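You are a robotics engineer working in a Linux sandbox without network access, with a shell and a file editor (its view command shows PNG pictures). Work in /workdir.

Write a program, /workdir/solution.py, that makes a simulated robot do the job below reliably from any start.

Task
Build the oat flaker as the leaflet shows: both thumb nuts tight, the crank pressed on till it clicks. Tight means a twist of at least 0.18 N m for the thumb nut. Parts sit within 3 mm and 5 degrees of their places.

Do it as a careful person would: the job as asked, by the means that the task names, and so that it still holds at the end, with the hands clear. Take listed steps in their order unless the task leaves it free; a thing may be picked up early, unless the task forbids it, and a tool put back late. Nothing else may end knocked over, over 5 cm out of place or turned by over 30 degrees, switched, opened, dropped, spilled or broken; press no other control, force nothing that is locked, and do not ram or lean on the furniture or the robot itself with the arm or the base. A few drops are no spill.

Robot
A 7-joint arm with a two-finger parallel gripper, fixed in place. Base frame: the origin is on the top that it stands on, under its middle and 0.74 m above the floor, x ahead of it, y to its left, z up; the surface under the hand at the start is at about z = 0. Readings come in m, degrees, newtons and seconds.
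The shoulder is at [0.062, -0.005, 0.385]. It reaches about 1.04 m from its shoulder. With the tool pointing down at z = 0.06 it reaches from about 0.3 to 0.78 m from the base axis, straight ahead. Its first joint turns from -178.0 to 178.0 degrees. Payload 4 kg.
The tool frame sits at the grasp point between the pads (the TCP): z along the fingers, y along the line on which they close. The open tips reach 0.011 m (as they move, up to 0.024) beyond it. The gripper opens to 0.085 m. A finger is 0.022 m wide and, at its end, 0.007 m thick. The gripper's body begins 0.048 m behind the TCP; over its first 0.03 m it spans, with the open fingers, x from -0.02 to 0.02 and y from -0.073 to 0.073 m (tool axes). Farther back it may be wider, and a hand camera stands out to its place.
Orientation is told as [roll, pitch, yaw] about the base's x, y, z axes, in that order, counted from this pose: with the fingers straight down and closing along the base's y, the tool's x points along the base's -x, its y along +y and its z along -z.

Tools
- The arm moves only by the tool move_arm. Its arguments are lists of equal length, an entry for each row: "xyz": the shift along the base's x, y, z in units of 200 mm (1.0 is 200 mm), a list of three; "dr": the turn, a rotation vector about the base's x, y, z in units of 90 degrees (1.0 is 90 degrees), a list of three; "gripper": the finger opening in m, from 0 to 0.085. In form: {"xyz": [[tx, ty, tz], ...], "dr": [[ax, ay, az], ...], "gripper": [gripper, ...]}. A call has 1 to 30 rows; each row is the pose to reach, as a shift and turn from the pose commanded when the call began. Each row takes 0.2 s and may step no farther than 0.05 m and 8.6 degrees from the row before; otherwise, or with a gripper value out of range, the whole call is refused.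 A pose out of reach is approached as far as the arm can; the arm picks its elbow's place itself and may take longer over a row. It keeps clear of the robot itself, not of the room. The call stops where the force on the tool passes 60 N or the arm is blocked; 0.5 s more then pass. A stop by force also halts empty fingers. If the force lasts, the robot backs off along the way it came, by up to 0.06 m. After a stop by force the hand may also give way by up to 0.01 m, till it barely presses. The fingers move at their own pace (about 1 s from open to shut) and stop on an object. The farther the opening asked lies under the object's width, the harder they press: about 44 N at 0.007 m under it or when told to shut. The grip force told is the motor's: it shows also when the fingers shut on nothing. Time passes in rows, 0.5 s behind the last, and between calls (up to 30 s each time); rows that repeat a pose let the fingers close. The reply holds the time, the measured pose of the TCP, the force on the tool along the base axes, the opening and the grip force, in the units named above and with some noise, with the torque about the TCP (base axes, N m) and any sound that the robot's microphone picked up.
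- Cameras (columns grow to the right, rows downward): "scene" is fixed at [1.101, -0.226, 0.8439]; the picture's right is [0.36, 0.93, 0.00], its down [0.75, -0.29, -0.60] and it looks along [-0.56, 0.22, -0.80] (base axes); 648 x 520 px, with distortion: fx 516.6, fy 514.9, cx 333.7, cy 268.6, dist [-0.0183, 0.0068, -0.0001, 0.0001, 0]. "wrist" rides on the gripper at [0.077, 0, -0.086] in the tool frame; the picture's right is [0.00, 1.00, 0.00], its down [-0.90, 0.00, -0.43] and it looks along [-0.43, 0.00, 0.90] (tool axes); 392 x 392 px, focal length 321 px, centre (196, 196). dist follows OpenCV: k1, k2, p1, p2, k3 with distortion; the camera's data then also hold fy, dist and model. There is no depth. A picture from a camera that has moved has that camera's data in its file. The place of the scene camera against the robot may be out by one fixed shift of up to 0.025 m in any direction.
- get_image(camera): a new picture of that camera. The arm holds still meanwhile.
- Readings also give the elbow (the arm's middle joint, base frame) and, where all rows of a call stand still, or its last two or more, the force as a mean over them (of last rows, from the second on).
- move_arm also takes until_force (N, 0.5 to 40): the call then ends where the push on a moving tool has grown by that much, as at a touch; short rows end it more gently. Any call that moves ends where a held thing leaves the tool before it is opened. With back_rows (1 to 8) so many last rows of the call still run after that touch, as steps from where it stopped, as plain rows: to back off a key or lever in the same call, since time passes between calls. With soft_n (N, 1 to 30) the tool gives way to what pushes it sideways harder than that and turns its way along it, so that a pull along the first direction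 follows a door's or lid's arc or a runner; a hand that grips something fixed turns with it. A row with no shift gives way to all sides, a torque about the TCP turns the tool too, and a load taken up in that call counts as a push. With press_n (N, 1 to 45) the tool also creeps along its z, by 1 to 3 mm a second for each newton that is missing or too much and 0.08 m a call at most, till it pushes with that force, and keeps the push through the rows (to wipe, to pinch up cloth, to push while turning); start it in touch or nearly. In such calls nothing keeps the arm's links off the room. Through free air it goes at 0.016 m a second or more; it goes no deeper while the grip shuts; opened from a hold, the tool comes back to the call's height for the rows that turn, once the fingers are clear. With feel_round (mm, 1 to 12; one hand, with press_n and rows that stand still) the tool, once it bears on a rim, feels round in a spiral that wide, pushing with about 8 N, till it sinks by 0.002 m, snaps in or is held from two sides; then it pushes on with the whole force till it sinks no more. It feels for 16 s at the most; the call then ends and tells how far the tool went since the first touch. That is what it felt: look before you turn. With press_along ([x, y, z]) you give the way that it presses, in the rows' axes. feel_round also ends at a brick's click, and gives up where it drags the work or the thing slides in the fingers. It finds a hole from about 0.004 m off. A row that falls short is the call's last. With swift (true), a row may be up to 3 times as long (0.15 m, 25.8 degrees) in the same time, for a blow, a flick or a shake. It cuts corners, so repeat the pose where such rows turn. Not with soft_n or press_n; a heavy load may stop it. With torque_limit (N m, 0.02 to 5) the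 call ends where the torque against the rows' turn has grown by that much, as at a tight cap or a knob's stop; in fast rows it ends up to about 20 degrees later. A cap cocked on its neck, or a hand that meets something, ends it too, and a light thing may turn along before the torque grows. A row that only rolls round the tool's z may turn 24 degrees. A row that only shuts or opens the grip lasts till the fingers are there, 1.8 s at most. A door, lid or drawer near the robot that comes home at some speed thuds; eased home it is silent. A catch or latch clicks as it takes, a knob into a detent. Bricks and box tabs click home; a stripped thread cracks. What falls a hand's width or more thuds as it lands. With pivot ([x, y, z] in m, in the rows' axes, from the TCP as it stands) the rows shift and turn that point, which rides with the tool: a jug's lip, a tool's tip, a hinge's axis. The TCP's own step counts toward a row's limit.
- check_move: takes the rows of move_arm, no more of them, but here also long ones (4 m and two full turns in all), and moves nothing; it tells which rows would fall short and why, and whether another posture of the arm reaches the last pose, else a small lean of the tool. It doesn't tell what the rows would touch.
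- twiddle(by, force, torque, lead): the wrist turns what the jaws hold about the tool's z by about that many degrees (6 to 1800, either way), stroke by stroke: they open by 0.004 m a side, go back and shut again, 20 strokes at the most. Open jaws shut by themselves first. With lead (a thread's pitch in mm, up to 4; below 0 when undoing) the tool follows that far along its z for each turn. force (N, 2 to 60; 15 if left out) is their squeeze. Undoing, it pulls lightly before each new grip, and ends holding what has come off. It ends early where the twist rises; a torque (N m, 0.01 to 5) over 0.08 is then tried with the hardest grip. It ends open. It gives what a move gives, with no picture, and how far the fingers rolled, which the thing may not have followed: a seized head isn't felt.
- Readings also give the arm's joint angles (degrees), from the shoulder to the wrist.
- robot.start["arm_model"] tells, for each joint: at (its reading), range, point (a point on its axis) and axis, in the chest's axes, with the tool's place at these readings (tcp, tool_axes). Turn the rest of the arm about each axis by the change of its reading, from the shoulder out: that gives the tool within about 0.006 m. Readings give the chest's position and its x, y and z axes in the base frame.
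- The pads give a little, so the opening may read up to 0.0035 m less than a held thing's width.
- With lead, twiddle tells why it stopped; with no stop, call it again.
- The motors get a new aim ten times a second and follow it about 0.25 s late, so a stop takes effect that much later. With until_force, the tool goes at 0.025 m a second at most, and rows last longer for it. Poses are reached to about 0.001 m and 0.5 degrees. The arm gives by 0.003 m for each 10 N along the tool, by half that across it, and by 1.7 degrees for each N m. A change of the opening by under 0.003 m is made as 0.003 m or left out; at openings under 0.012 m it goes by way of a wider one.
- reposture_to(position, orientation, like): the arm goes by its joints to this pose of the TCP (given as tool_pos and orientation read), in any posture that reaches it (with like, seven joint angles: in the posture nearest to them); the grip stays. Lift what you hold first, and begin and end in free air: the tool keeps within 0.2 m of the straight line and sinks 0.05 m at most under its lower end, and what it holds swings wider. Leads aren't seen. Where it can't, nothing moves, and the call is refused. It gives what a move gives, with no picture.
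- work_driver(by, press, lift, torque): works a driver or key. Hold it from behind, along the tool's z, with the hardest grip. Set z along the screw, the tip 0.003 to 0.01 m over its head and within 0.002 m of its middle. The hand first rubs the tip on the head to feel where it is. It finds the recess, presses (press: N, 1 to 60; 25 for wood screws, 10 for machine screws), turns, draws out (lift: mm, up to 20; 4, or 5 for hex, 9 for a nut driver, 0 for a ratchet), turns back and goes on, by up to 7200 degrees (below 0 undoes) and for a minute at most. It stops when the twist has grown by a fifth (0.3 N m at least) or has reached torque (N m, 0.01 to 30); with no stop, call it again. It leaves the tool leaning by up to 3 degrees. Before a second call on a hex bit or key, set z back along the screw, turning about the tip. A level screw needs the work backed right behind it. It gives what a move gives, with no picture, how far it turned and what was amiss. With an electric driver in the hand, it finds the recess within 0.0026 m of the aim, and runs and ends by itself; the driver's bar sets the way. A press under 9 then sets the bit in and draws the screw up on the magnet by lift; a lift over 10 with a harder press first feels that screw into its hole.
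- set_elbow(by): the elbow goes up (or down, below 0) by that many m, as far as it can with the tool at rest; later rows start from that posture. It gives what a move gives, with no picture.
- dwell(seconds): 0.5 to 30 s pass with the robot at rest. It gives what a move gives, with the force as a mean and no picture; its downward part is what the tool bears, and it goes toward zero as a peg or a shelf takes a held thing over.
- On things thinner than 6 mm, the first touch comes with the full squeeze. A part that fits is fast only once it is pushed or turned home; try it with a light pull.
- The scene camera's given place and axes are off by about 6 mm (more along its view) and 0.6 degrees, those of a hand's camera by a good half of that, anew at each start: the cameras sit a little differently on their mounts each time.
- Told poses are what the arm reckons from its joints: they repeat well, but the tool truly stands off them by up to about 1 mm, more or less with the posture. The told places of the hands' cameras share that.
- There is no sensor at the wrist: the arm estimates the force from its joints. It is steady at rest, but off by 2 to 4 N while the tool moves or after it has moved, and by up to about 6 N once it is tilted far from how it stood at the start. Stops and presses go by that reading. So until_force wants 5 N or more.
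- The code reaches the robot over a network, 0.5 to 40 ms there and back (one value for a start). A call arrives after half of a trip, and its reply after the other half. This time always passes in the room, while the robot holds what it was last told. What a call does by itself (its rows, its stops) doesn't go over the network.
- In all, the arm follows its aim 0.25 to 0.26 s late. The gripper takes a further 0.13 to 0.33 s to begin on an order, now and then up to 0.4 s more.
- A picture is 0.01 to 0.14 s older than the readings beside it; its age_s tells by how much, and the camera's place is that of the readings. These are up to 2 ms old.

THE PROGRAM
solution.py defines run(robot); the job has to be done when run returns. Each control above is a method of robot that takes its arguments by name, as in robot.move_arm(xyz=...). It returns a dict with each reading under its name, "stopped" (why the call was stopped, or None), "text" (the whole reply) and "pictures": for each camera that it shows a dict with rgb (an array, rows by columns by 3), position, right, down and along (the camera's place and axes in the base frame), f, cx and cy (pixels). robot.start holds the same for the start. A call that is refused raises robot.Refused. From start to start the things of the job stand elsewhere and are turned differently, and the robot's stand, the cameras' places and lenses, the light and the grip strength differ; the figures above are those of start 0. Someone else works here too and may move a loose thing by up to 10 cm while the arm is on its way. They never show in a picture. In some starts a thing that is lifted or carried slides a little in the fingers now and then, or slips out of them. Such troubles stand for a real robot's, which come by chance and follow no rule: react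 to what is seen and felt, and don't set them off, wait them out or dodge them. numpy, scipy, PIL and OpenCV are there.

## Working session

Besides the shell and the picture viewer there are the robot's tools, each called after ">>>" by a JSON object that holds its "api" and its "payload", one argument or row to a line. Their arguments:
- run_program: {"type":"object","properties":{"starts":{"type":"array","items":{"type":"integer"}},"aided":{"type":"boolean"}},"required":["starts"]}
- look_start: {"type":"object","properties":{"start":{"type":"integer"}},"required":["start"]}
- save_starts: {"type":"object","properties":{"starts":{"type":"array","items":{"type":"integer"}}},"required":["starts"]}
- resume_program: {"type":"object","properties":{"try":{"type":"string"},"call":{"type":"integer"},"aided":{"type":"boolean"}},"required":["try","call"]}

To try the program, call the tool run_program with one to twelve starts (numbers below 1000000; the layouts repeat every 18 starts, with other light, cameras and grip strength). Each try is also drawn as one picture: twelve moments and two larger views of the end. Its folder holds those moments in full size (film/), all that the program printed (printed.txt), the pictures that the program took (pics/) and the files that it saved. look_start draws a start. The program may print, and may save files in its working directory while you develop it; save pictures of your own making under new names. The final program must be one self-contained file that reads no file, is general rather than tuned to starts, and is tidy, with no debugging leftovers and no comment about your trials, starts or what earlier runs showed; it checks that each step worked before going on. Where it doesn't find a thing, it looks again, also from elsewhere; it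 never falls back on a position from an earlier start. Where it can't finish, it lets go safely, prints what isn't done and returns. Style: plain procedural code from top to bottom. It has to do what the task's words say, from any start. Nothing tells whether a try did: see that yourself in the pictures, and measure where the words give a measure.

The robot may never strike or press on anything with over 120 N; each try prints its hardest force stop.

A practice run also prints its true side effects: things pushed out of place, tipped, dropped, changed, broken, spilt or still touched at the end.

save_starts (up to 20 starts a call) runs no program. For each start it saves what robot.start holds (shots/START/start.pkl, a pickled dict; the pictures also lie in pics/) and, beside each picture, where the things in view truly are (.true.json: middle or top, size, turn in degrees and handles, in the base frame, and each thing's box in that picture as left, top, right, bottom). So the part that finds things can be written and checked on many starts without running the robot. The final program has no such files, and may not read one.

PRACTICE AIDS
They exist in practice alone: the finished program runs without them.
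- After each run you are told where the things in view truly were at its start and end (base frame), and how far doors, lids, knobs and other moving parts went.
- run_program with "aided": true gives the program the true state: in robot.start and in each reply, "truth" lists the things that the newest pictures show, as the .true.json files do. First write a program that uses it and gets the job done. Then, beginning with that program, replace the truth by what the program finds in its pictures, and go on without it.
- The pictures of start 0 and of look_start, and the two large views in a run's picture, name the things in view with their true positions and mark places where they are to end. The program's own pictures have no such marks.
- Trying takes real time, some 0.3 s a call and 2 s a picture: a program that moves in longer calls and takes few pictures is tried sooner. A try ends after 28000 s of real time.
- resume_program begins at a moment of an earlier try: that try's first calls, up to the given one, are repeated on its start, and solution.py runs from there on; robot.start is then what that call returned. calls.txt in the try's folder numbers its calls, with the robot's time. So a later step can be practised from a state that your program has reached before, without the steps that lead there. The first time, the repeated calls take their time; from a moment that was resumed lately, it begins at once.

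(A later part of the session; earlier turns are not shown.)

```bash
cd /workdir && cat src/86_nudging.py src/90_main.py && cat t17.py
```

```text
# ---------------------------------------------------------------- pushing things with the finger tips

def tips_at(point, R, opening, towards):
    """The tool pose at which the finger tips, where they stand out farthest in a direction, are at a point."""
    half = opening / 2 + 7.5 * MM
    corners = np.array([(x, y, tip_reach(opening)) for x in (-0.011, 0.011) for y in (-half, half)]) @ R.T
    ahead = corners @ towards
    return pose(point - corners[ahead > ahead.max() - MM].mean(0), R)


def can_follow(tools, opening, skip):
    """Whether the hand can go through the tool poses without touching anything but what is skipped."""
    path = np.concatenate([line(a, b, 0.01) for a, b in zip(tools, tools[1:])])
    q, ok = postures(path[0])
    return ok[0] and line_reachable(path, q[0]) and hand_clearance(path, opening, skip) > 1.5 * MM


def steady_frame():
    """Shoves the frame a little further onto the board if it stands so far over the edge that a push would tip it."""
    frame, board = WORLD["frame"]["T"], WORLD["board"]["T"]
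    across = apply(inverse(board), frame[:3, 3])[1]
    inward, over = -np.sign(across) * board[:3, 1], abs(across) - 0.072
    if over < 0.014:
        return
    side = min((0.07 * X, -0.07 * X, 0.06 * Y, -0.06 * Y), key=lambda side: frame[:3, :3] @ unit(side) @ inward)
    push = -unit(frame[:3, :3] @ side * (1, 1, 0))
    far, skin = min(over / (push @ inward), 0.038 - STATE["shoved"]), apply(frame, MODELS["frame"]["skin"])
    while far > 0 and clearance(skin + np.linspace(0.3, 1, 4)[:, None, None] * far * push, FLOOR + ("frame",)) < 4 * MM:
        far -= 4 * MM
    contact = np.r_[apply(frame, side)[:2], BOARD_TOP + 3 * MM]
    for lean, opening, facing in itertools.product((10, 25, 40), (0.07, 0.03), (-1, 1)) if far > 8 * MM else ():
        R = spin(np.cross(push, Z), lean) @ np.c_[facing * push, facing * np.cross(-Z, push), -Z]
        touch = tips_at(contact, R, opening, push - 0.5 * Z)
        above, ready, end = [shifted(touch, shift) for shift in (0.06 * Z - 0.012 * push, -0.012 * push, far * push)]
        if (can_follow([above, ready, shifted(touch, -4 * MM * push)], opening, ())
                and can_follow([touch, end], opening, ("frame",)) and travel(above, opening)):
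            if feel(ready, 4 * MM) < 3 * MM:
                feel(end, 3 * MM, 28)
            moved = max(0, (tool()[:3, 3] - touch[:3, 3]) @ push)
            move(shifted(tool(), -0.012 * push))
            move(shifted(tool(), 0.06 * Z))
            STATE["shoved"] += max(moved, 0.012)
            put("frame", "frame", pose(frame[:3, 3] + moved * push, aligning(frame[:3, 2], Z) @ frame[:3, :3]))
            if not measure_frame():
                locate_frame()
            return


def drags(name):
    """The shifts that would bring a part into more room without running it into anything, the best first."""
    skin = apply(WORLD[name]["T"], shape_of(name)["skin"])
    skip = (name, "table") + ("board",) * bool(skin[:, 2].min() > BOARD_TOP - 3 * MM)
    least = min(clearance(skin, skip), 2 * MM) - MM
    options = []
    for a, far in itertools.product(range(0, 360, 15), (0.02, 0.04)):
        shift = far * heading(a)
        middle = middle_of(name) + shift
        off_board = (np.abs(apply(inverse(WORLD["board"]["T"]), middle)[:2]) - (0.43, 0.12)).max()
        if clearance(skin + np.linspace(0.25, 1, 4)[:, None, None] * shift, skip) > least:
            merit = clearance(skin + shift, skip) - 0.15 * abs(np.linalg.norm(middle) - 0.52) - 3 * max(0, off_board - 0.04)
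            options.append((merit + RANDOM.uniform(0, 3 * MM), shift))
    return [shift for _, shift in sorted(options, key=lambda option: -option[0])]


def drag(name):
    """Draws a part that no grip reaches into more room, under the shut finger tips; False if it can't be reached."""
    skin, middle = apply(WORLD[name]["T"], shape_of(name)["skin"]), middle_of(name)
    top = skin[np.argmax(skin[:, 2] - 0.4 * np.linalg.norm((skin - middle)[:, :2], axis=1))]
    top = skin[(skin[:, 2] > top[2] - MM) & (np.linalg.norm(skin - top, axis=1) < 0.012)].mean(0)
    leans = [spin(np.cross(middle, Z), tilt) for tilt in (0, 15, 25, 35)]
    for shift, lean, yaw in itertools.product(drags(name)[:8], leans, range(0, 360, 15)):
        touch = tips_at(top + 2.5 * MM * unit(shift), lean @ spin(Z, yaw) @ TOOL_DOWN, 0, -Z)
        above = shifted(touch, 0.05 * Z)
        if (can_follow([above, touch, shifted(touch, shift)], 0, (name,))
                and can_follow([above, shifted(touch, 4 * MM * Z)], 0, ()) and travel(above, 0)):
            feel(shifted(touch, -3 * MM * Z), 3 * MM, 5)
            move(STATE["aim"], rest=3, press_n=8, press_along=(-Z).tolist())
            move(shifted(STATE["aim"], shift), step=3 * MM, press_n=8, press_along=(-Z).tolist())
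            move(shifted(tool(), 0.05 * Z), step=0.012)
            put(name, KINDS[name], shifted(WORLD[name]["T"], 0.8 * shift))
            return True
    return False


# ---------------------------------------------------------------- the job

ORDER = ["scoop", "bearing 1", "bearing 2", "idle roller", "drive roller", "keeper 1", "keeper 2", "bridge",
         "nut 1", "nut 2", "hopper", "lid", "crank"]


def transfer(name, plan):
    """Takes a part to a better place on the board, or into its seat; gives the seat if it was made fast there."""
    kind, stop = KINDS[name], plan["leave"]
    if not take(name, plan):
        STATE["failed"].append(plan["take"]["tool"])
        return None
    if stop["seat"] is None:
        if not set_down(stop):
            put_aside()
        return None
    home = stop["seat"]["home"]
    if kind != "crank":
        home = home @ inverse(stop["seat"]["T"]) @ stop["part"]
    if not bring_to_seat(stop) or kind == "crank" and not press_on():
        STATE["failed"].append(stop["tool"])
        back_out(stop)
        put_aside()
        locate_frame()
        return None
    if kind == "nut":
        fast = screw_down(home)
    else:
        let_go(stop["opening"])
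        fast = kind != "crank" or STATE["clicked"] or push_home(home)
    put(name, kind, WORLD["frame"]["T"] @ home)
    return home if fast else None


def install(name):
    """Gets one part from wherever it lies into its seat."""
    for _ in range(14):
        steady_frame()
        if not locate(name):
            raise Stuck(f"the {KINDS[name]} was not found")
        home = threaded_on(name)
        if home is not None:
            fast = push_home(home) if name == "crank" else screw_again(name, home)
        else:
            plan = plan_for(name)
            if plan is None:
                drag(name)
                continue
            home = transfer(name, plan)
            fast = home is not None
        if fast and check_seat(name, home):
            return
    raise Stuck(f"the {KINDS[name]} could not be brought into its seat")


def run(robot):
    connect(robot)
    try:
        take_stock()
        for name in ORDER:
            install(name)
        print("The oat flaker is built.")
    except (Stuck, robot.Refused) as reason:
        print(f"Stopped: {reason}. Not fitted:", ", ".join(name for name in ORDER if name not in STATE["seated"]))
        if STATE["held"]:
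            put_aside()
    feel(shifted(tool(), 0.05 * Z), 5 * MM)
exec(open('dev.py').read())
def travel(goal,opening=None):
    r=route(goal,opening); print('  travel',f1(1e3*goal[:3,3]),'z',f1(10*goal[:3,2]),'x',f1(10*goal[:3,0]),opening,r is not None)
    if r: at(goal,opening)
    return r is not None
def move(goal,*a,**k): print('  move',f1(1e3*(goal[:3,3]-tool()[:3,3])),k.get('press_n','')); at(goal); return True
def feel(goal,*a): move(goal); return 0
def measure_frame(): return True
for i in (2,4,6,16,7,5,13):
    connect(FakeRobot(pickle.load(open(f'shots/{i}/start.pkl','rb')))); m,W=pickle.load(open(f'tmp/w{i}.pkl','rb')); WORLD.update(W); t0=time.time()
    print(i); steady_frame()
    if i in (5,13):
        for n in ORDER[:6]:
            home=seats_for(KINDS[n])[0]['home']; join(n,home,home)
        print(drag('keeper 2'),time.time()-t0); p=plan_for('keeper 2'); print(p and (p['cost'],p['transfers']),time.time()-t0)
```

```bash
cd /workdir && cat src/10_geometry.py src/20_parts.py
```

```text
"""Builds the oat flaker as its leaflet shows.

Every part is described by a few convex solids. These serve to fit the part's outline
in the wrist camera's pictures, and to plan grips and paths that touch nothing else.
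A pose is a 4 x 4 matrix; lengths are in metres unless they are marked as mm.
"""
import functools
import itertools

import cv2
import numpy as np
from scipy.spatial.transform import Rotation

MM = 0.001
X, Y, Z = np.eye(3)


# ---------------------------------------------------------------- poses

def unit(v):
    v = np.asarray(v, float)
    return v / np.maximum(np.linalg.norm(v, axis=-1, keepdims=True), 1e-12)


def pose(position=(0, 0, 0), rotation=None):
    T = np.eye(4)
    T[:3, 3] = position
    if rotation is not None:
        T[:3, :3] = rotation
    return T


def spin(axis, degrees):
    return Rotation.from_rotvec(unit(axis) * degrees, degrees=True).as_matrix()


def turn(axis, degrees):
    return pose(rotation=spin(axis, degrees))


def shifted(T, shift):
    return pose(shift) @ T


def inverse(T):
    return pose(-T[:3, 3] @ T[:3, :3], T[:3, :3].T)


def apply(T, points):
    return np.asarray(points) @ T[:3, :3].T + T[:3, 3]


def difference(A, B):
    """The turn (rotation vector, radians) and the shift that lead from pose B to pose A."""
    return np.r_[Rotation.from_matrix(A[:3, :3] @ B[:3, :3].T).as_rotvec(), A[:3, 3] - B[:3, 3]]


def nudged(T, step):
    return pose(T[:3, 3] + step[3:], Rotation.from_rotvec(step[:3]).as_matrix() @ T[:3, :3])


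def gap(A, B):
    """Distance and angle (degrees) between two poses."""
    d = difference(A, B)
    return np.linalg.norm(d[3:]), np.degrees(np.linalg.norm(d[:3]))


def angle(a, b):
    return np.degrees(np.arccos(np.clip(unit(a) @ unit(b), -1, 1)))


def aligning(a, b):
    """The smallest rotation that takes direction a to direction b."""
    axis = np.cross(a, b)
    if np.linalg.norm(axis) < 1e-9:
        axis = np.cross(a, X if abs(unit(a)[0]) < 0.9 else Y)
    return spin(axis, angle(a, b))


def heading(degrees):
    return spin(Z, degrees) @ X


# ---------------------------------------------------------------- solids and models

COLOURS = ["wood", "brass", "green", "red", "white", "steel", "black", "board"]


def solid(ring_a, ring_b, colour="black"):
    """A convex solid between two rings of corners (mm): its faces and its edges."""
    a, b = np.array(ring_a) * MM, np.array(ring_b) * MM
    n = len(a)
    corners = np.vstack([a, b])
    cap = np.cross(a[1] - a[0], a[2] - a[1])
    normals = unit(np.vstack([np.cross(np.roll(a, -1, 0) - a, b - a), cap, cap]))
    anchors = np.vstack([a, a[0], b[0]])
    normals *= np.sign(((anchors - corners.mean(0)) * normals).sum(1))[:, None]
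    edges = []
    for i in range(n):
        j = (i + 1) % n
        edges += [(a[i], a[j], normals[i], normals[n]), (b[i], b[j], normals[i], normals[n + 1]),
                  (a[j], b[j], normals[i], normals[j])]
    return {"corners": corners, "normals": normals, "offsets": (normals * anchors).sum(1),
            "edges": edges, "colour": COLOURS.index(colour)}


def box(xs, ys, zs, colour="black"):
    ring = [(xs[0], ys[0]), (xs[1], ys[0]), (xs[1], ys[1]), (xs[0], ys[1])]
    return solid([(x, y, zs[0]) for x, y in ring], [(x, y, zs[1]) for x, y in ring], colour)


def circle(centre, axis, radius, sides=24):
    a = np.arange(sides)[:, None] * 2 * np.pi / sides
    u = unit(np.cross(axis, X if abs(axis[0]) < 0.9 else Y))
    return np.asarray(centre) + radius * 1.005 * (np.cos(a) * u + np.sin(a) * np.cross(axis, u))


def cone(origin, axis, span, radii, colour="black", sides=24):
    radii = np.broadcast_to(radii, 2)
    return solid(*[circle(origin + axis * s, axis, r, sides) for s, r in zip(span, radii)], colour)


def rounded(xs, ys, z, radius):
    """The corners of a level rectangle with rounded corners."""
    centres = [(xs[1] - radius, ys[1] - radius), (xs[0] + radius, ys[1] - radius),
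               (xs[0] + radius, ys[0] + radius), (xs[1] - radius, ys[0] + radius)]
    return np.array([(x, y, z) + radius * heading(90 * k + a)
                     for k, (x, y) in enumerate(centres) for a in (0, 22.5, 45, 67.5, 90)])


def distance(shape, points):
    """How far points in a model's own frame lie outside it (below zero: inside)."""
    depth = points @ shape["normals"].T - shape["offsets"]
    return np.maximum.reduceat(depth, shape["starts"], axis=1).min(1)


def model(solids, rims=(), spacing=2.0 * MM):
    """Joins solids and the rims of their holes (ring, face normal); samples all true edges."""
    corners = np.vstack([s["corners"] for s in solids])
    middle = (corners.min(0) + corners.max(0)) / 2
    shape = {"solids": solids, "corners": corners, "middle": middle,
             "radius": np.linalg.norm(corners - middle, axis=1).max(),
             "normals": np.vstack([s["normals"] for s in solids]),
             "offsets": np.concatenate([s["offsets"] for s in solids]),
             "starts": np.cumsum([0] + [len(s["normals"]) for s in solids[:-1]])}
    edges = [e + (s["colour"],) for s in solids for e in s["edges"]]
    for ring, normal in rims:
        edges += [(a * MM, b * MM, normal, normal, 0) for a, b in zip(ring, np.roll(ring, -1, 0))]
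    rows = []
    for a, b, first, second, colour in edges:
        count = max(1, round(np.linalg.norm(b - a) / spacing + 0.01))
        along = (np.arange(count)[:, None] + 0.5) / count
        rows.append(np.c_[a + along * (b - a), np.tile(np.r_[unit(b - a), first, second, colour], (count, 1))])
    point, tangent, first, second, colour = np.split(np.vstack(rows), [3, 6, 9, 12], axis=1)
    bend = (first * second).sum(1)
    rim, sharp = bend > 0.9999, bend < 0.85

    def inside(a, b):
        return distance(shape, point + 0.2 * MM * (a * first + b * second)) < 0

    beside = inside(1, -1).astype(int) + inside(-1, 1)
    seam = sharp & ((beside == 2) | ((beside == 1) & ~inside(1, 1)))
    keep = rim | ~(seam | (distance(shape, point) < -0.1 * MM))
    shape.update(point=point[keep], tangent=tangent[keep], first=first[keep], second=second[keep],
                 crease=(sharp | rim)[keep], rim=rim[keep], colour=colour[keep, 0])
    return shape


def joined(shape, other, T):
    """A model with another one fixed to it at a pose."""
    R, normals = T[:3, :3].T, other["normals"] @ T[:3, :3].T
    added = {"normals": normals, "offsets": other["offsets"] + normals @ T[:3, 3],
             "starts": other["starts"] + len(shape["normals"])}
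    added.update({key: apply(T, other[key]) for key in ("corners", "point", "skin")})
    added.update({key: other[key] @ R for key in ("tangent", "first", "second")})
    added.update({key: other[key] for key in ("crease", "rim", "colour")})
    whole = {key: np.concatenate([shape[key], added[key]]) for key in added}
    points, areas, colours = other["patches"]
    whole["patches"] = [np.concatenate(both) for both in zip(shape["patches"], (apply(T, points), areas @ R, colours))]
    whole["solids"] = shape["solids"] + [{"corners": apply(T, s["corners"])} for s in other["solids"]]
    whole["middle"] = (whole["corners"].min(0) + whole["corners"].max(0)) / 2
    whole["radius"] = np.linalg.norm(whole["corners"] - whole["middle"], axis=1).max()
    return whole


def patches(shape, count=150):
    """Equal patches of a model's outer faces: their middles, area vectors and colours."""
    rows = []
    for s in shape["solids"]:
        a, b = np.split(s["corners"], 2)
        for i in range(len(a)):
            j = (i + 1) % len(a)
            for corners, face in (((a[i], a[j], b[i]), i), ((b[i], b[j], a[j]), i),
                                  ((a[i], a[j], a.mean(0)), -2), ((b[i], b[j], b.mean(0)), -1)):
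                rows.append(np.r_[np.ravel(corners), s["normals"][face], s["colour"]])
    rows = np.array(rows)
    rows = rows[np.lexsort(np.round(rows[:, 9:12], 1).T)]
    area = np.cumsum(np.linalg.norm(np.cross(rows[:, 3:6] - rows[:, :3], rows[:, 6:9] - rows[:, :3]), axis=1)) / 2
    rows = rows[np.searchsorted(area, (np.arange(count) + 0.5) / count * area[-1])]
    u, v = ((np.arange(count)[:, None] + 0.5) * (0.7548777, 0.5698403) % 1).T[..., None]
    u, v = np.where(u + v > 1, 1 - u, u), np.where(u + v > 1, 1 - v, v)
    points = rows[:, :3] * (1 - u - v) + rows[:, 3:6] * u + rows[:, 6:9] * v
    outer = distance(shape, points + 0.3 * MM * rows[:, 9:12]) > 0
    return points[outer], rows[outer, 9:12] * area[-1] / count, rows[outer, 12].astype(int)


def blocked(shape, points, eye, swell):
    """Which of the points a model, swollen by so much, hides from the eye (all in its frame)."""
    hidden = np.zeros(len(points), bool)
    rays = unit(points - eye)
    towards = shape["middle"] - eye
    near = np.flatnonzero(towards @ towards - (rays @ towards) ** 2 < (shape["radius"] + abs(swell)) ** 2)
    if len(near):
        slope = (eye - points[near]) @ shape["normals"].T
        slope[np.abs(slope) < 1e-12] = 1e-12
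        t = (shape["offsets"] + swell - points[near] @ shape["normals"].T) / slope
        enter = np.maximum.reduceat(np.where(slope < 0, t, 0), shape["starts"], axis=1)
        leave = np.minimum.reduceat(np.where(slope > 0, t, 1), shape["starts"], axis=1)
        hidden[near] = (np.maximum(enter, 0) < np.minimum(leave, 1)).any(1)
    return hidden


# ---------------------------------------------------------------- the parts (mm)

ORIGIN = np.zeros(3)
BOARD_TOP = 14 * MM


def holes(axis, height, places):
    """The rims, on both faces, of upright holes at (place along the axis, radius)."""
    return [(circle(axis * at + Z * z, Z, r), Z * side) for at, r in places for z, side in ((0, -1), (height, 1))]


def frame_model():
    solids = [box((-70, 70), (-60, 60), (0, 15.3), "black"), box((-31.2, 31.2), (38.2, 50), (15.3, 60.4), "wood")]
    for side in (-1, 1):
        solids.append(box(sorted((side * 31.2, side * 52.8)), (-49.8, 49.8), (15.3, 71.2), "wood"))
        for y, radius, top in ((-36, 2.9, 101.8), (0, 3.9, 124), (36, 2.9, 101.8)):
            foot = np.array([side * 42, y, 0])
            solids += [cone(foot, Z, (71.2, top - 1), radius, "steel", 16),
                       cone(foot, Z, (top - 1, top), (radius, radius - 1), "steel", 16)]
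    return model(solids, spacing=3 * MM)


def scoop_model():
    xs, ys = (-29, 29), (-42.8, 42.8)
    return model([solid(rounded(xs, ys, 0, 4), rounded(xs, ys, 36, 4), "green"),
                  cone(Z * 20, -Y, (42.8, 52), 3.8, "wood"), cone(Z * 20, -Y, (52, 59.7), 7.9, "wood")],
                 [(rounded((-26.6, 26.6), (-40.4, 40.4), 36, 2), Z)])


def bearing_model():
    blocks = [box((-8, 8), ys, (12.5, 21), "white") for ys in ((-48, -20), (-11, 11), (20, 48))]
    return model([box((-8, 8), (-48, 48), (0, 12.5), "white")] + blocks,
                 holes(Y, 21, ((-36, 3.5), (0, 4.5), (36, 3.5))))


def roller_model(colour, end):
    return model([cone(ORIGIN, X, (-32, 32), 15, colour), cone(ORIGIN, X, (-51.7, -32), 3.9, "steel", 16),
                  cone(ORIGIN, X, (32, end), 3.9, "steel", 16)])


def lathe_model(colour, sections, rims=()):
    return model([cone(ORIGIN, Z, span, radii, colour, 36) for span, radii in sections],
                 [(circle(Z * z, Z, r, 36), Z * side) for z, r, side in rims])


MODELS = {
    "frame": frame_model(),
    "scoop": scoop_model(),
    "bearing": bearing_model(),
    "idle roller": roller_model("steel", 51.7),
    "drive roller": roller_model("brass", 77.5),
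    "keeper": model([box((-8, 8), (-48, 48), (0, 12), "black")], holes(Y, 12, ((-36, 3.5), (0, 4.5), (36, 3.5)))),
    "bridge": model([box((-56, 56), (-24, 24), (0, 8), "wood")], holes(X, 8, ((-42, 4.6), (0, 15.7), (42, 4.6)))),
    "nut": lathe_model("brass", (((0, 4), 8), ((4, 13.8), 12.7)), ((0, 4.6, -1), (13.8, 4.6, 1))),
    "hopper": lathe_model("green", (((0, 7), 14.7), ((7, 21), 20.5), ((21, 42.5), (20.5, 29)), ((42.5, 66), 29)),
                          ((66, 25.9, 1),)),
    "lid": lathe_model("wood", (((0, 6), 25), ((6, 11), 29.3), ((11, 19), 8.1), ((19, 31), 10.8))),
    "crank": model([cone(ORIGIN, X, (0, 22.2), 10, "steel"), box((16.7, 20.7), (-5.9, 5.9), (-52, 0), "steel")]
                   + [cone(-Z * 50, X, span, radii, "red") for span, radii in
                      (((20.7, 22.6), (7.8, 9.65)), ((22.6, 50.8), 9.65), ((50.8, 52.7), (9.65, 7.8)))],
                   [(circle(ORIGIN, X, 4.4), -X)]),
    "board": model([solid(*[rounded((-430, 430), (-120, 120), z, 20) for z in (0, 14)], "board")], spacing=10 * MM),
    "leaflet": model([solid(*[[(x, 0, 0), (x, 134, 265), (x, 140, 265), (x, 193, 0)] for x in (-210, 210)], "white")],
                     spacing=10 * MM),
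    "table": model([box((-2000, 2000), (-2000, 2000), (-300, 0))], spacing=1),
    "stand": model([box((-115, 115), (-135, 220), (0, 103)), cone(X * 60, Z, (103, 440), 55, sides=12),
                    cone(np.array([-75, 160, 0]), Z, (103, 900), 50, sides=12)], spacing=1),
    "rest": model([box((-45, 45), (-18, 18), (0, 8))], spacing=1),
    "cradle": model([box((-12, 12), (-18, 18), (0, 4))], spacing=1),
    "unknown": model([box((-520, 520), (-420, 420), (0, 275))], spacing=1),
}
ROUND = ("nut", "hopper", "lid")
KINDS = {name: name.rstrip(" 12") for name in (
    "frame", "scoop", "hopper", "crank", "drive roller", "bridge", "lid", "nut 1", "nut 2", "keeper 1", "keeper 2",
    "bearing 1", "bearing 2", "idle roller")}

FLOOR = ("table", "board")
WORLD = {}


def put(name, kind, T):
    WORLD[name] = {"kind": kind, "T": T}


def shape_of(name):
    return MODELS[WORLD[name]["kind"]]


def middle_of(name):
    return apply(WORLD[name]["T"], shape_of(name)["middle"])


def surface(solids, spacing):
    """Points spread over the faces of solids."""
    def between(a, b):
        count = int(np.ceil(np.linalg.norm(b - a, axis=-1).max() / spacing)) + 1
        return np.linspace(a, b, count)

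    points = []
    for s in solids:
        a, b = np.split(s["corners"], 2)
        for i in range(len(a)):
            j = (i + 1) % len(a)
            edge = between(np.array([a[i], b[i]]), np.array([a[j], b[j]]))
            points.append(between(edge[:, 0], edge[:, 1]).reshape(-1, 3))
            points += [between(edge[:, k], ring.mean(0) + 0 * edge[:, k]).reshape(-1, 3) for k, ring in enumerate((a, b))]
    points = np.vstack(points)
    _, first = np.unique(np.round(points / spacing), axis=0, return_index=True)
    return np.vstack([points[first]] + [s["corners"] for s in solids if len(s["corners"]) <= 16])


def clearance(points, skip=(), limit=0.03):
    """The least distance of the points from the known things, up to the limit."""
    points = points.reshape(-1, 3)
    low, high = points.min(0) - limit, points.max(0) + limit
    least = limit
    for name, thing in WORLD.items():
        if name in skip:
            continue
        shape = MODELS[thing["kind"]]
        corners = apply(thing["T"], shape["corners"])
        a, b = corners.min(0), corners.max(0)
        if (a > high).any() or (b < low).any():
            continue
        near = points[((points > a - least) & (points < b + least)).all(1)]
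        if len(near):
            least = min(least, distance(shape, apply(inverse(thing["T"]), near)).min())
        if least < 0:
            break
    return least


# ---------------------------------------------------------------- the hand (mm, tool frame)

HAND_SHAPES = {}


def tip_reach(opening):
    """How far the finger tips stand out beyond the tool's centre."""
    return np.sqrt(0.0571 ** 2 - (opening / 2 - 0.005) ** 2) - 0.0323


def hand_shape(opening):
    """The hand at an opening: its fingers as a model, and fine and coarse points on all of it."""
    key = round(opening / MM)
    if key not in HAND_SHAPES:
        half, tip = key / 2, tip_reach(key * MM) / MM
        pads, links = [], []
        for side in (-1, 1):
            pads += [box((-11, 11), sorted((side * half, side * (half + 7.5))), (tip - 37.5, tip)),
                     box((-8, 8), sorted((side * (half + 7.5), side * (half + 13.5))), (tip - 37.5, tip - 6))]
            outline = np.float32([(half + 1, tip - 38), (half + 14, tip - 36), (half + 32, tip - 42),
                                  (63 + 0.2 * half, -62 - 0.6 * half), (60, -98), (8, -98)])
            outline = cv2.convexHull(outline)[:, 0].astype(float)
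            links.append(solid(*[[(x, side * y, z) for y, z in outline] for x in (-19.5, 19.5)]))
        palm = [(-22, -48), (22, -48), (43, -80), (43, -100), (-43, -100), (-43, -80)]
        links.append(solid(*[[(x, y, z) for y, z in palm] for x in (-19.5, 19.5)]))
        body = [cone(ORIGIN, Z, (-280, -95), 40, sides=16), box((-57, -30), (-15, 15), (-124, -83)),
                box((35, 99), (-16, 16), (-125, -80)), box((35, 81), (-48, 48), (-170, -134))]
        HAND_SHAPES[key] = {
            "model": model(pads + links, spacing=1), "whole": model(pads + links + body, spacing=1),
            "fine": np.vstack([surface(pads, 3 * MM), surface(links, 6 * MM), surface(body, 12 * MM)]),
            "coarse": np.vstack([surface(pads, 9 * MM), surface(links + body, 18 * MM)])}
    return HAND_SHAPES[key]


for part_shape in MODELS.values():
    part_shape["patches"] = patches(part_shape, 150 if part_shape["radius"] < 0.08 else 400)
    if part_shape["radius"] < 0.15:
        part_shape["skin"] = surface(part_shape["solids"], 5 * MM)
scoop_skin = MODELS["scoop"]["skin"]
MODELS["scoop"]["skin"] = scoop_skin[(np.abs(scoop_skin[:, :2]) > (0.026, 0.04)).any(1) | (scoop_skin[:, 2] < MM)]
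BARE_FRAME = MODELS["frame"]
```

```bash
cd /workdir && cat src/30_arm.py src/40_camera.py
```

```text
# ---------------------------------------------------------------- the arm

STATE = {}
TOOL_DOWN = np.diag([-1.0, 1.0, -1.0])
JOINT_MARGIN = np.radians([8, 6, 8, 3, 8, 6, 14])


def forward(q):
    """Tool poses, joint points and joint axes for rows of joint angles."""
    arm = STATE["arm"]
    R, t = np.tile(np.eye(3), (len(q), 1, 1)), np.zeros((len(q), 3))
    points, axes = [], []
    for j in range(7):
        points.append(R @ arm["point"][j] + t)
        axes.append(R @ arm["axis"][j])
        R = R @ Rotation.from_rotvec((q[:, j] - arm["at"][j])[:, None] * arm["axis"][j]).as_matrix()
        t = points[-1] - R @ arm["point"][j]
    T = np.tile(np.eye(4), (len(q), 1, 1))
    T[:, :3, :3], T[:, :3, 3] = R @ arm["tool"][:3, :3], R @ arm["tool"][:3, 3] + t
    return T, np.stack(points, 1), np.stack(axes, 1)


def rough_postures(tools):
    """Joint angles, with the elbow up, that come close to the tool poses."""
    home, points, _ = (a[0] for a in forward(np.zeros((1, 7))))
    upper, fore = points[3, 2] - points[1, 2], points[5, 2] - points[3, 2]
    wrist = tools[:, :3, 3] - (home[2, 3] - points[5, 2]) * tools[:, :3, 2] - points[1] * (1, 0, 1)
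    out = np.hypot(wrist[:, 0], wrist[:, 1])
    bend = np.arccos(np.clip(((wrist ** 2).sum(1) - upper ** 2 - fore ** 2) / (2 * upper * fore), -0.99, 0.995))
    q = np.zeros((len(tools), 7))
    q[:, 0], q[:, 3] = np.arctan2(wrist[:, 1], wrist[:, 0]), bend
    q[:, 1] = np.arctan2(out, wrist[:, 2]) - np.arctan2(fore * np.sin(bend), upper + fore * np.cos(bend))
    forearm = Rotation.from_euler("ZY", np.c_[q[:, 0], q[:, 1] + bend]).as_matrix()
    M = forearm.transpose(0, 2, 1) @ tools[:, :3, :3] @ home[:3, :3].T
    ahead, aside = M[:, 0, 2], M[:, 1, 2]
    side = np.where(ahead < -0.25 * np.abs(aside), -1, 1)
    q[:, 4] = -np.where(np.abs(aside) < 0.2, np.arctan(ahead * aside / (ahead ** 2 + 0.05)),
                        np.arctan2(side * aside, side * ahead))
    q[:, 5] = np.arctan2(ahead * np.cos(q[:, 4]) - aside * np.sin(q[:, 4]), M[:, 2, 2])
    rest = Rotation.from_euler("ZY", np.c_[-q[:, 4], q[:, 5]]).as_matrix().transpose(0, 2, 1) @ M
    q[:, 6] = -np.arctan2(rest[:, 1, 0], rest[:, 0, 0])
    return q


def postures(tools, like=None):
    """Joint angles for tool poses, near to given ones if any, and whether each lies well within the arm's range."""
    tools = np.reshape(tools, (-1, 4, 4))
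    q = rough_postures(tools) if like is None else np.tile(like, (len(tools), 1))
    for _ in range(5 if like is None else 8):
        T, points, axes = forward(q)
        error = np.c_[tools[:, :3, 3] - T[:, :3, 3],
                      0.3 * Rotation.from_matrix(tools[:, :3, :3] @ T[:, :3, :3].transpose(0, 2, 1)).as_rotvec()]
        J = np.concatenate([np.cross(axes, T[:, None, :3, 3] - points), 0.3 * axes], 2)
        step = (J @ np.linalg.solve(J.transpose(0, 2, 1) @ J + 1e-5 * np.eye(6), error[..., None]))[..., 0]
        q += step / np.maximum(1, np.abs(step).max(1, keepdims=True) / 0.3)
    low, high = STATE["arm"]["range"].T
    ok = (np.linalg.norm(error, axis=1) < 1.5 * MM) & ((q > low + JOINT_MARGIN) & (q < high - JOINT_MARGIN)).all(1)
    return q, ok & (np.abs(q[:, 2]) < 0.7) & (q[:, 3] > 0.28)


def connect(robot):
    start, arm = robot.start, robot.start["arm_model"]
    chest = pose(start["chest position"], np.array(start["chest axes"]).T)
    STATE.clear()
    STATE["arm"] = {"at": np.radians(arm["at"]), "range": np.radians(arm["range"]),
                    "point": apply(chest, arm["point"]), "axis": unit(np.array(arm["axis"]) @ chest[:3, :3].T),
                    "tool": chest @ pose(arm["tcp"], Rotation.from_matrix(np.array(arm["tool_axes"]).T).as_matrix())}
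    STATE.update(robot=robot, opening=0.085, held=None, seated={}, lost={}, failed=[], clicked=False, shoved=0)
    note(start)
    MODELS["frame"] = BARE_FRAME
    WORLD.clear()
    put("table", "table", pose())
    put("stand", "stand", pose())


def tool():
    reply = STATE["reply"]
    return pose(reply["tool_pos"], Rotation.from_euler("xyz", reply["orientation"], degrees=True).as_matrix() @ TOOL_DOWN)


def joints():
    return np.radians(STATE["reply"]["joint angles"])


def width():
    return STATE["reply"]["width"]


def force():
    return np.array(STATE["reply"].get("mean force", STATE["reply"]["contact_force"]))


def note(reply, told=None):
    """Keeps a reply, and the pose from which the next rows count; False if the call was stopped."""
    STATE["reply"] = reply
    STATE["clicked"] |= any(word in str(reply.get("heard")) for word in ("snap", "click"))
    followed = told is not None and not reply.get("stopped")
    if followed:
        off, turned = gap(told, tool())
        followed = off < 1.2 * MM + 0.3 * MM * max(0, np.linalg.norm(force()) - 3) and turned < 1
    STATE["aim"] = told if followed else tool()
    return not reply.get("stopped")


def move(goal, opening=None, step=0.03, rest=0, **options):
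    """Moves the tool along a straight line; False if the move was stopped or fell short."""
    if opening is not None:
        STATE["opening"] = float(np.clip(opening, 0, 0.085))
    while True:
        start = STATE["aim"]
        way = difference(goal, start)
        count = max(1, int(np.ceil(max(np.linalg.norm(way[3:]) / step, np.degrees(np.linalg.norm(way[:3])) / 7))))
        shares = np.arange(1, min(count, 30 - rest) + 1) / count
        rows = np.r_[shares, [shares[-1]] * rest][:, None] * way
        reply = STATE["robot"].move_arm(xyz=(rows[:, 3:] / 0.2).tolist(), dr=(np.degrees(rows[:, :3]) / 90).tolist(),
                                        gripper=[STATE["opening"]] * len(rows), **options)
        end = nudged(start, rows[-1])
        if not note(reply, None if "press_n" in options else end) or gap(end, tool())[0] > 0.015:
            return False
        if shares[-1] == 1:
            return True


def fingers(opening):
    return move(STATE["aim"], opening)


def settle(goal):
    """Moves through free air, and corrects once if the reading stays off the goal."""
    if not move(goal):
        return False
    off, turned = gap(goal, tool())
    if off < 0.6 * MM and turned < 0.35:
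        return True
    STATE["aim"] = tool()
    return move(goal)


def carried(tools, opening, detail="coarse"):
    """Points on the hand, and on what it holds, at each of the tool poses."""
    points = hand_shape(opening)[detail]
    if STATE["held"]:
        points = np.vstack([points, apply(STATE["held"]["grip"], MODELS[STATE["held"]["kind"]]["skin"])])
    tools = np.reshape(tools, (-1, 4, 4))
    return points @ tools[:, :3, :3].transpose(0, 2, 1) + tools[:, None, :3, 3]


def links_clear(q):
    """Whether the forearm and the wrist keep off the things on the table."""
    points = forward(np.atleast_2d(q))[1]
    bones = np.concatenate([np.linspace(points[:, a], points[:, b], 6) for a, b in ((3, 5), (5, 6))])
    return clearance(bones, ("stand",), 0.07) > 0.06 and clearance(points[:, 5], (), 0.07) > 0.06


def line(a, b, step=0.012):
    way = difference(b, a)
    count = int(np.ceil(max(np.linalg.norm(way[3:]), 0.15 * np.linalg.norm(way[:3])) / step)) + 1
    return np.array([nudged(a, s * way) for s in np.linspace(0, 1, max(count, 2))])


def line_reachable(tools, q):
    """Whether the arm can follow the tool poses from a posture at the first of them."""
    q, ok = postures(tools, q)
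    return ok.all() and links_clear(q)


def leg(start, q, goal, opening):
    """A free way between two poses: straight, or by the joints. None if there is none."""
    q_goal, ok = postures(goal)
    if not ok[0]:
        return None
    margin = min(0.014, min(clearance(carried(T, opening), limit=0.016) for T in (start, goal)) - 1.5 * MM)
    if np.abs(q_goal[0] - q).max() < 0.7 and np.abs(q_goal - postures(goal, q)[0]).max() < 0.25:
        tools = line(start, goal)
        if line_reachable(tools, q) and clearance(carried(tools, opening), limit=0.015) > margin:
            return {"goal": goal, "q": q_goal[0], "straight": True}
    path = np.linspace(q, q_goal[0], int(np.abs(q_goal[0] - q).max() / 0.04) + 3)
    tools = forward(path)[0]
    sag = min(start[2, 3], goal[2, 3]) - tools[:, 2, 3].min()
    swing = np.linalg.norm(tools[:, None, :3, 3] - np.linspace(start, goal, 30)[:, :3, 3], axis=2).min(1).max()
    if sag < 0.04 and swing < 0.18 and links_clear(path) and clearance(carried(tools, opening), limit=0.02) > max(margin, 0.012):
        return {"goal": goal, "q": q_goal[0], "straight": False}
    return None


def route(goal, opening):
    """Legs that lead to the goal, over the things between if need be. None if there is no way."""
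    start = tool()
    detours = [(rise, back) for rise in (0, 0.03, 0.06, 0.1, 0.15, 0.2, 0.27) for back in (0, 0.06)]

    @functools.cache
    def leaving(rise, back):
        if not rise + back:
            return start, joints(), []
        way = leg(start, joints(), shifted(start, rise * Z - back * start[:3, 2]), opening)
        return way and (way["goal"], way["q"], [way])

    @functools.cache
    def arriving(rise, back):
        T = shifted(goal, rise * Z - back * goal[:3, 2])
        q, ok = postures(T)
        ways = [leg(T, q[0], goal, opening)] if rise + back else []
        return (T, q[0], ways) if ok[0] and None not in ways else None

    pairs = sorted(itertools.product(detours, repeat=2),
                   key=lambda pair: np.sum(pair) + 0.04 * np.count_nonzero(np.sum(pair, 1)) + 0.1 * np.sum(pair, 0)[1])
    for arch, (first, last) in itertools.product((0, 0.12, 0.25), pairs):
        if not (leaving(*first) and arriving(*last)):
            continue
        (here, q, legs), (there, q_there, closing) = leaving(*first), arriving(*last)
        if arch:
            top = leg(here, q, shifted(forward((q + q_there)[None] / 2)[0][0], arch * Z), opening)
            if top is None:
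                continue
            here, q, legs = top["goal"], top["q"], legs + [top]
        across = leg(here, q, there, opening)
        if across:
            return legs + [across] + closing
    return None


def travel(goal, opening=None):
    """Takes the hand through free air to a pose; False if there is no way or it was stopped."""
    robot = STATE["robot"]
    if opening is not None and abs(opening - STATE["opening"]) > MM:
        if clearance(carried(tool(), opening)) < 4 * MM:
            move(tool() @ pose(-0.04 * Z))
        fingers(opening)
    legs = route(goal, width())
    if legs is None:
        return False
    for part in legs:
        T = part["goal"]
        if part["straight"]:
            arrived = move(T)
        else:
            try:
                angles = Rotation.from_matrix(T[:3, :3] @ TOOL_DOWN).as_euler("xyz", degrees=True)
                arrived = note(robot.reposture_to(position=T[:3, 3].tolist(), orientation=angles.tolist(),
                                                  like=np.degrees(part["q"]).tolist()))
            except robot.Refused:
                arrived = False
        if not arrived or gap(T, tool())[0] > 4 * MM:
            return False
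    return True


# ---------------------------------------------------------------- pictures

def camera_pose(picture):
    axes = np.c_[picture["right"], picture["down"], picture["along"]]
    return pose(picture["position"], Rotation.from_matrix(axes).as_matrix())


def view_of(picture):
    rgb = cv2.GaussianBlur(picture["rgb"].astype(np.float32), (0, 0), 0.6)
    return {"told": camera_pose(picture), "rgb": rgb, "f": picture["f"],
            "centre": np.array([picture["cx"], picture["cy"]]) - 0.5, "size": np.array(rgb.shape[1::-1])}


def ramp(value, zero, one):
    return np.clip((value - zero) / (one - zero), 0, 1)


def board_places(view):
    """Where on the board's plane each pixel's ray ends, in the board's own frame."""
    eye = inverse(WORLD["board"]["T"]) @ eye_of(view)
    uv = np.stack(np.meshgrid(*map(np.arange, view["size"])), -1)
    rays = np.dstack([(uv - view["centre"]) / view["f"], np.ones(uv.shape[:2])]) @ eye[:3, :3].T
    return eye[:2, 3] + rays[..., :2] * (eye[2, 3] - BOARD_TOP) / np.maximum(-rays[..., 2:], 0.05)


def board_tones(view, tones):
    """The board's own colour round each pixel of a view: it tells the light that falls there."""
    grid = np.mgrid[-0.4:0.4:81j, -0.1:0.1:21j, BOARD_TOP:BOARD_TOP:1j].reshape(3, -1).T
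    grid = apply(WORLD["board"]["T"], grid)
    uv = pixels(view, grid)
    found = sample(tones, uv[None])[0]
    tint = found[:, :2] - found[:, 1:]
    good = in_picture(view, uv) & ~covered(view, grid, ("board",))
    known = STATE.setdefault("board tones", [])
    usual = np.median(known or (found[good] if good.any() else tones.reshape(-1, 3)), axis=0)
    good &= np.abs(tint - (usual[:2] - usual[1:])).max(1) < 0.13
    if good.sum() < 15:
        return usual
    known.append(np.median(found[good], axis=0))
    good &= found[:, 1] > known[-1][1] - 0.7
    cells = np.pad(np.where(good[:, None], found, np.nan).reshape(81, 21, 3), ((5, 5), (5, 5), (0, 0)), constant_values=np.nan)
    windows = np.lib.stride_tricks.sliding_window_view(cells, (11, 11), (0, 1)).reshape(81, 21, 3, -1)
    local = np.nanmedian(np.concatenate([windows, np.tile(known[-1][:, None], (81, 21, 1, 12))], axis=3), axis=3)
    return sample(local.astype(np.float32), np.clip((board_places(view) + (0.4, 0.1)) / 0.01, 0, (80, 20))[..., ::-1])


def sort_colours(view):
    """How well each pixel suits each colour, judged against the board's blue; one map below the other."""
    tones = np.log(view["rgb"] + 10)
    red, light, blue = (tones - board_tones(view, tones)).transpose(2, 0, 1)
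    orange, yellow, warm = red - light, light - blue, red - blue
    green = ramp(yellow - orange, 0.07, 0.2) * ramp(orange, 0.16, 0.08)
    woody = ramp(orange - 0.1 * yellow, 0.28, 0.34)
    grey = ramp(warm, 0.44, 0.34) * (1 - green)
    glare = ramp(view["rgb"][..., 0], 232, 246) * ramp(warm, 0.27, 0.35)
    ripple = cv2.morphologyEx(np.float32(light), cv2.MORPH_GRADIENT, np.ones((3, 3)))
    fluted = ramp(cv2.medianBlur(cv2.erode(cv2.blur(ripple, (3, 3)), np.ones((5, 5))), 5), 0.035, 0.07)
    maps = {"wood": woody * ramp(orange, 0.85, 0.7),
            "brass": (1 - woody) * ramp(orange, 0.1, 0.2)
            * np.maximum(glare, ramp(warm, 0.33, 0.43) * ramp(light + warm, 0.42, 0.68)),
            "green": green,
            "red": ramp(orange, 0.68, 0.9),
            "white": grey * ramp(warm, 0.1, 0.19) * ramp(light, -0.6, -0.25),
            "steel": grey * ramp(warm + 0.1 * np.clip(light, 0, 0.3) + 0.06 * fluted, 0.035, 0.095) * ramp(light, -0.9, -0.5),
            "black": ramp(warm, 0.52, 0.38) * (1 - green) * ramp(light - 2 * np.clip(warm, -0.05, 0.1), -0.55, -0.85),
            "board": ramp(warm, 0.16, 0.06) * (1 - green) * ramp(light, -1.2, -0.8)}
    view["colours"] = np.vstack([maps[name] for name in COLOURS]).astype(np.float32)
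    view["on board"] = np.float32((np.abs(board_places(view)) < (0.422, 0.114)).all(-1))


def snap():
    """A wrist picture, with where the tool stood for it."""
    view = view_of(STATE["robot"].get_image(camera="wrist")["pictures"]["wrist"])
    view.update(tool=view["told"] @ inverse(STATE["told mount"]), opening=width(), holding=())
    if STATE["held"]:
        view["holding"] = ((MODELS[STATE["held"]["kind"]], view["tool"] @ STATE["held"]["grip"]),)
    sort_colours(view)
    return view


def eye_of(view):
    return view["tool"] @ STATE["mount"] if "tool" in view else view["told"]


def project(view, points):
    """Pixels of points that are given in the camera's frame."""
    return points[..., :2] / np.maximum(points[..., 2:], 1e-3) * view["f"] + view["centre"]


def pixels(view, points):
    return project(view, apply(inverse(eye_of(view)), points))


def sample(image, uv, method=cv2.INTER_LINEAR):
    uv = np.clip(uv, -1e4, 1e4).astype(np.float32)
    return cv2.remap(image, uv[..., 0], uv[..., 1], method)


def in_picture(view, uv, border=3):
    return ((uv > border) & (uv < view["size"] - 1 - border)).all(-1)


def board_in_scene(view):
    """The board's rough pose: the rectangle that is bluest against its surroundings, seen from above."""
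    cell = 0.005
    xs = np.arange(-1.1, 1.1, cell)
    grid = np.stack(list(np.meshgrid(xs, xs)) + [np.full((len(xs), len(xs)), BOARD_TOP)], -1)
    uv = pixels(view, grid)
    rgb = sample(view["rgb"], uv) + 8
    seen = in_picture(view, uv).astype(np.float32)
    blue = np.clip(np.log(rgb[..., 2] / rgb[..., 0]), -0.5, 0.25) * seen
    best = (-np.inf, None)
    for yaw in range(0, 180, 2):
        warp = cv2.getRotationMatrix2D((len(xs) / 2, len(xs) / 2), yaw, 1)
        sums = [[cv2.boxFilter(cv2.warpAffine(a, warp, a.shape), -1, size, normalize=False, borderType=cv2.BORDER_CONSTANT)
                 for size in ((173, 49), (187, 63))] for a in (blue, seen)]
        (inner, outer), (inner_seen, outer_seen) = sums
        score = (inner / (inner_seen + 800) - (outer - inner) / (outer_seen - inner_seen + 300)) * np.sqrt(inner_seen + 1)
        row, column = np.unravel_index(score.argmax(), score.shape)
        if score[row, column] > best[0]:
            at = cv2.invertAffineTransform(warp) @ (column, row, 1) * cell + xs[0]
            best = (score[row, column], pose((*at, 0), spin(Z, yaw)))
    return best[1]


def hidden(points, eye, skip=()):
    """Which of the points the known things hide from an eye."""
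    result = np.zeros(len(points), bool)
    for name, thing in WORLD.items():
        if name not in skip and thing["kind"] not in ("table", "rest", "cradle", "unknown"):
            back = inverse(thing["T"])
            swell = -0.7 * MM if thing["kind"] == "board" else 0.4 * MM
            result |= blocked(MODELS[thing["kind"]], apply(back, points), apply(back, eye), swell)
    return result


def viewpoints(target, reach, slant, apart=(), skip=(), size=0.02):
    """Tool poses from which the camera sees a target at a distance and slant, the handiest first.

    Directions within 35 degrees of those in `apart` count as less good."""
    leans = [np.eye(3)] + [spin(heading(a), tilt) for tilt in (15, 28, 42) for a in range(0, 360, 45)]
    turns = np.array([lean @ spin(Z, yaw) @ TOOL_DOWN for lean in leans for yaw in range(0, 360, 20)])
    ray = STATE["mount"][:3, :3] @ unit([0, -0.1, 1])
    tools = np.tile(np.eye(4), (len(turns), 1, 1))
    tools[:, :3, :3] = turns
    tools[:, :3, 3] = target - turns @ (STATE["mount"][:3, 3] + reach * ray)
    rays = turns @ ray
    q, ok = postures(tools)
    cost = (np.abs(np.degrees(np.arccos(-rays[:, 2])) - slant) / 15) ** 2 + 0.7 * np.abs(q - joints()).max(1)
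    for other in apart:
        cost += 4 * np.maximum(0, 1 - np.degrees(np.arccos(np.clip(rays @ unit(other), -1, 1))) / 35)
    spots = target + size * np.array([ORIGIN, X, -X, Y, -Y])
    found = []
    for i in np.flatnonzero(ok)[np.argsort(cost[ok])]:
        if len(found) >= 3 and cost[i] > sorted(c for c, _ in found)[2]:
            break
        if clearance(carried(tools[i], width()), limit=0.02) > 0.015 and links_clear(q[i]):
            found.append((cost[i] + 8 * hidden(spots, apply(tools[i], STATE["mount"][:3, 3]), skip).mean(), i))
    return [tools[i] for _, i in sorted(found)[:3]]


def look(target, reach, slant, earlier=(), skip=(), size=0.02):
    """A picture of a target, from another side than the earlier views. None if no place serves."""
    apart = [target - eye_of(view)[:3, 3] for view in earlier]
    for scale in (1, 1.25, 1.6):
        for T in viewpoints(target, reach * scale, slant, apart, skip, size):
            if travel(T):
                return snap()
    return None
```

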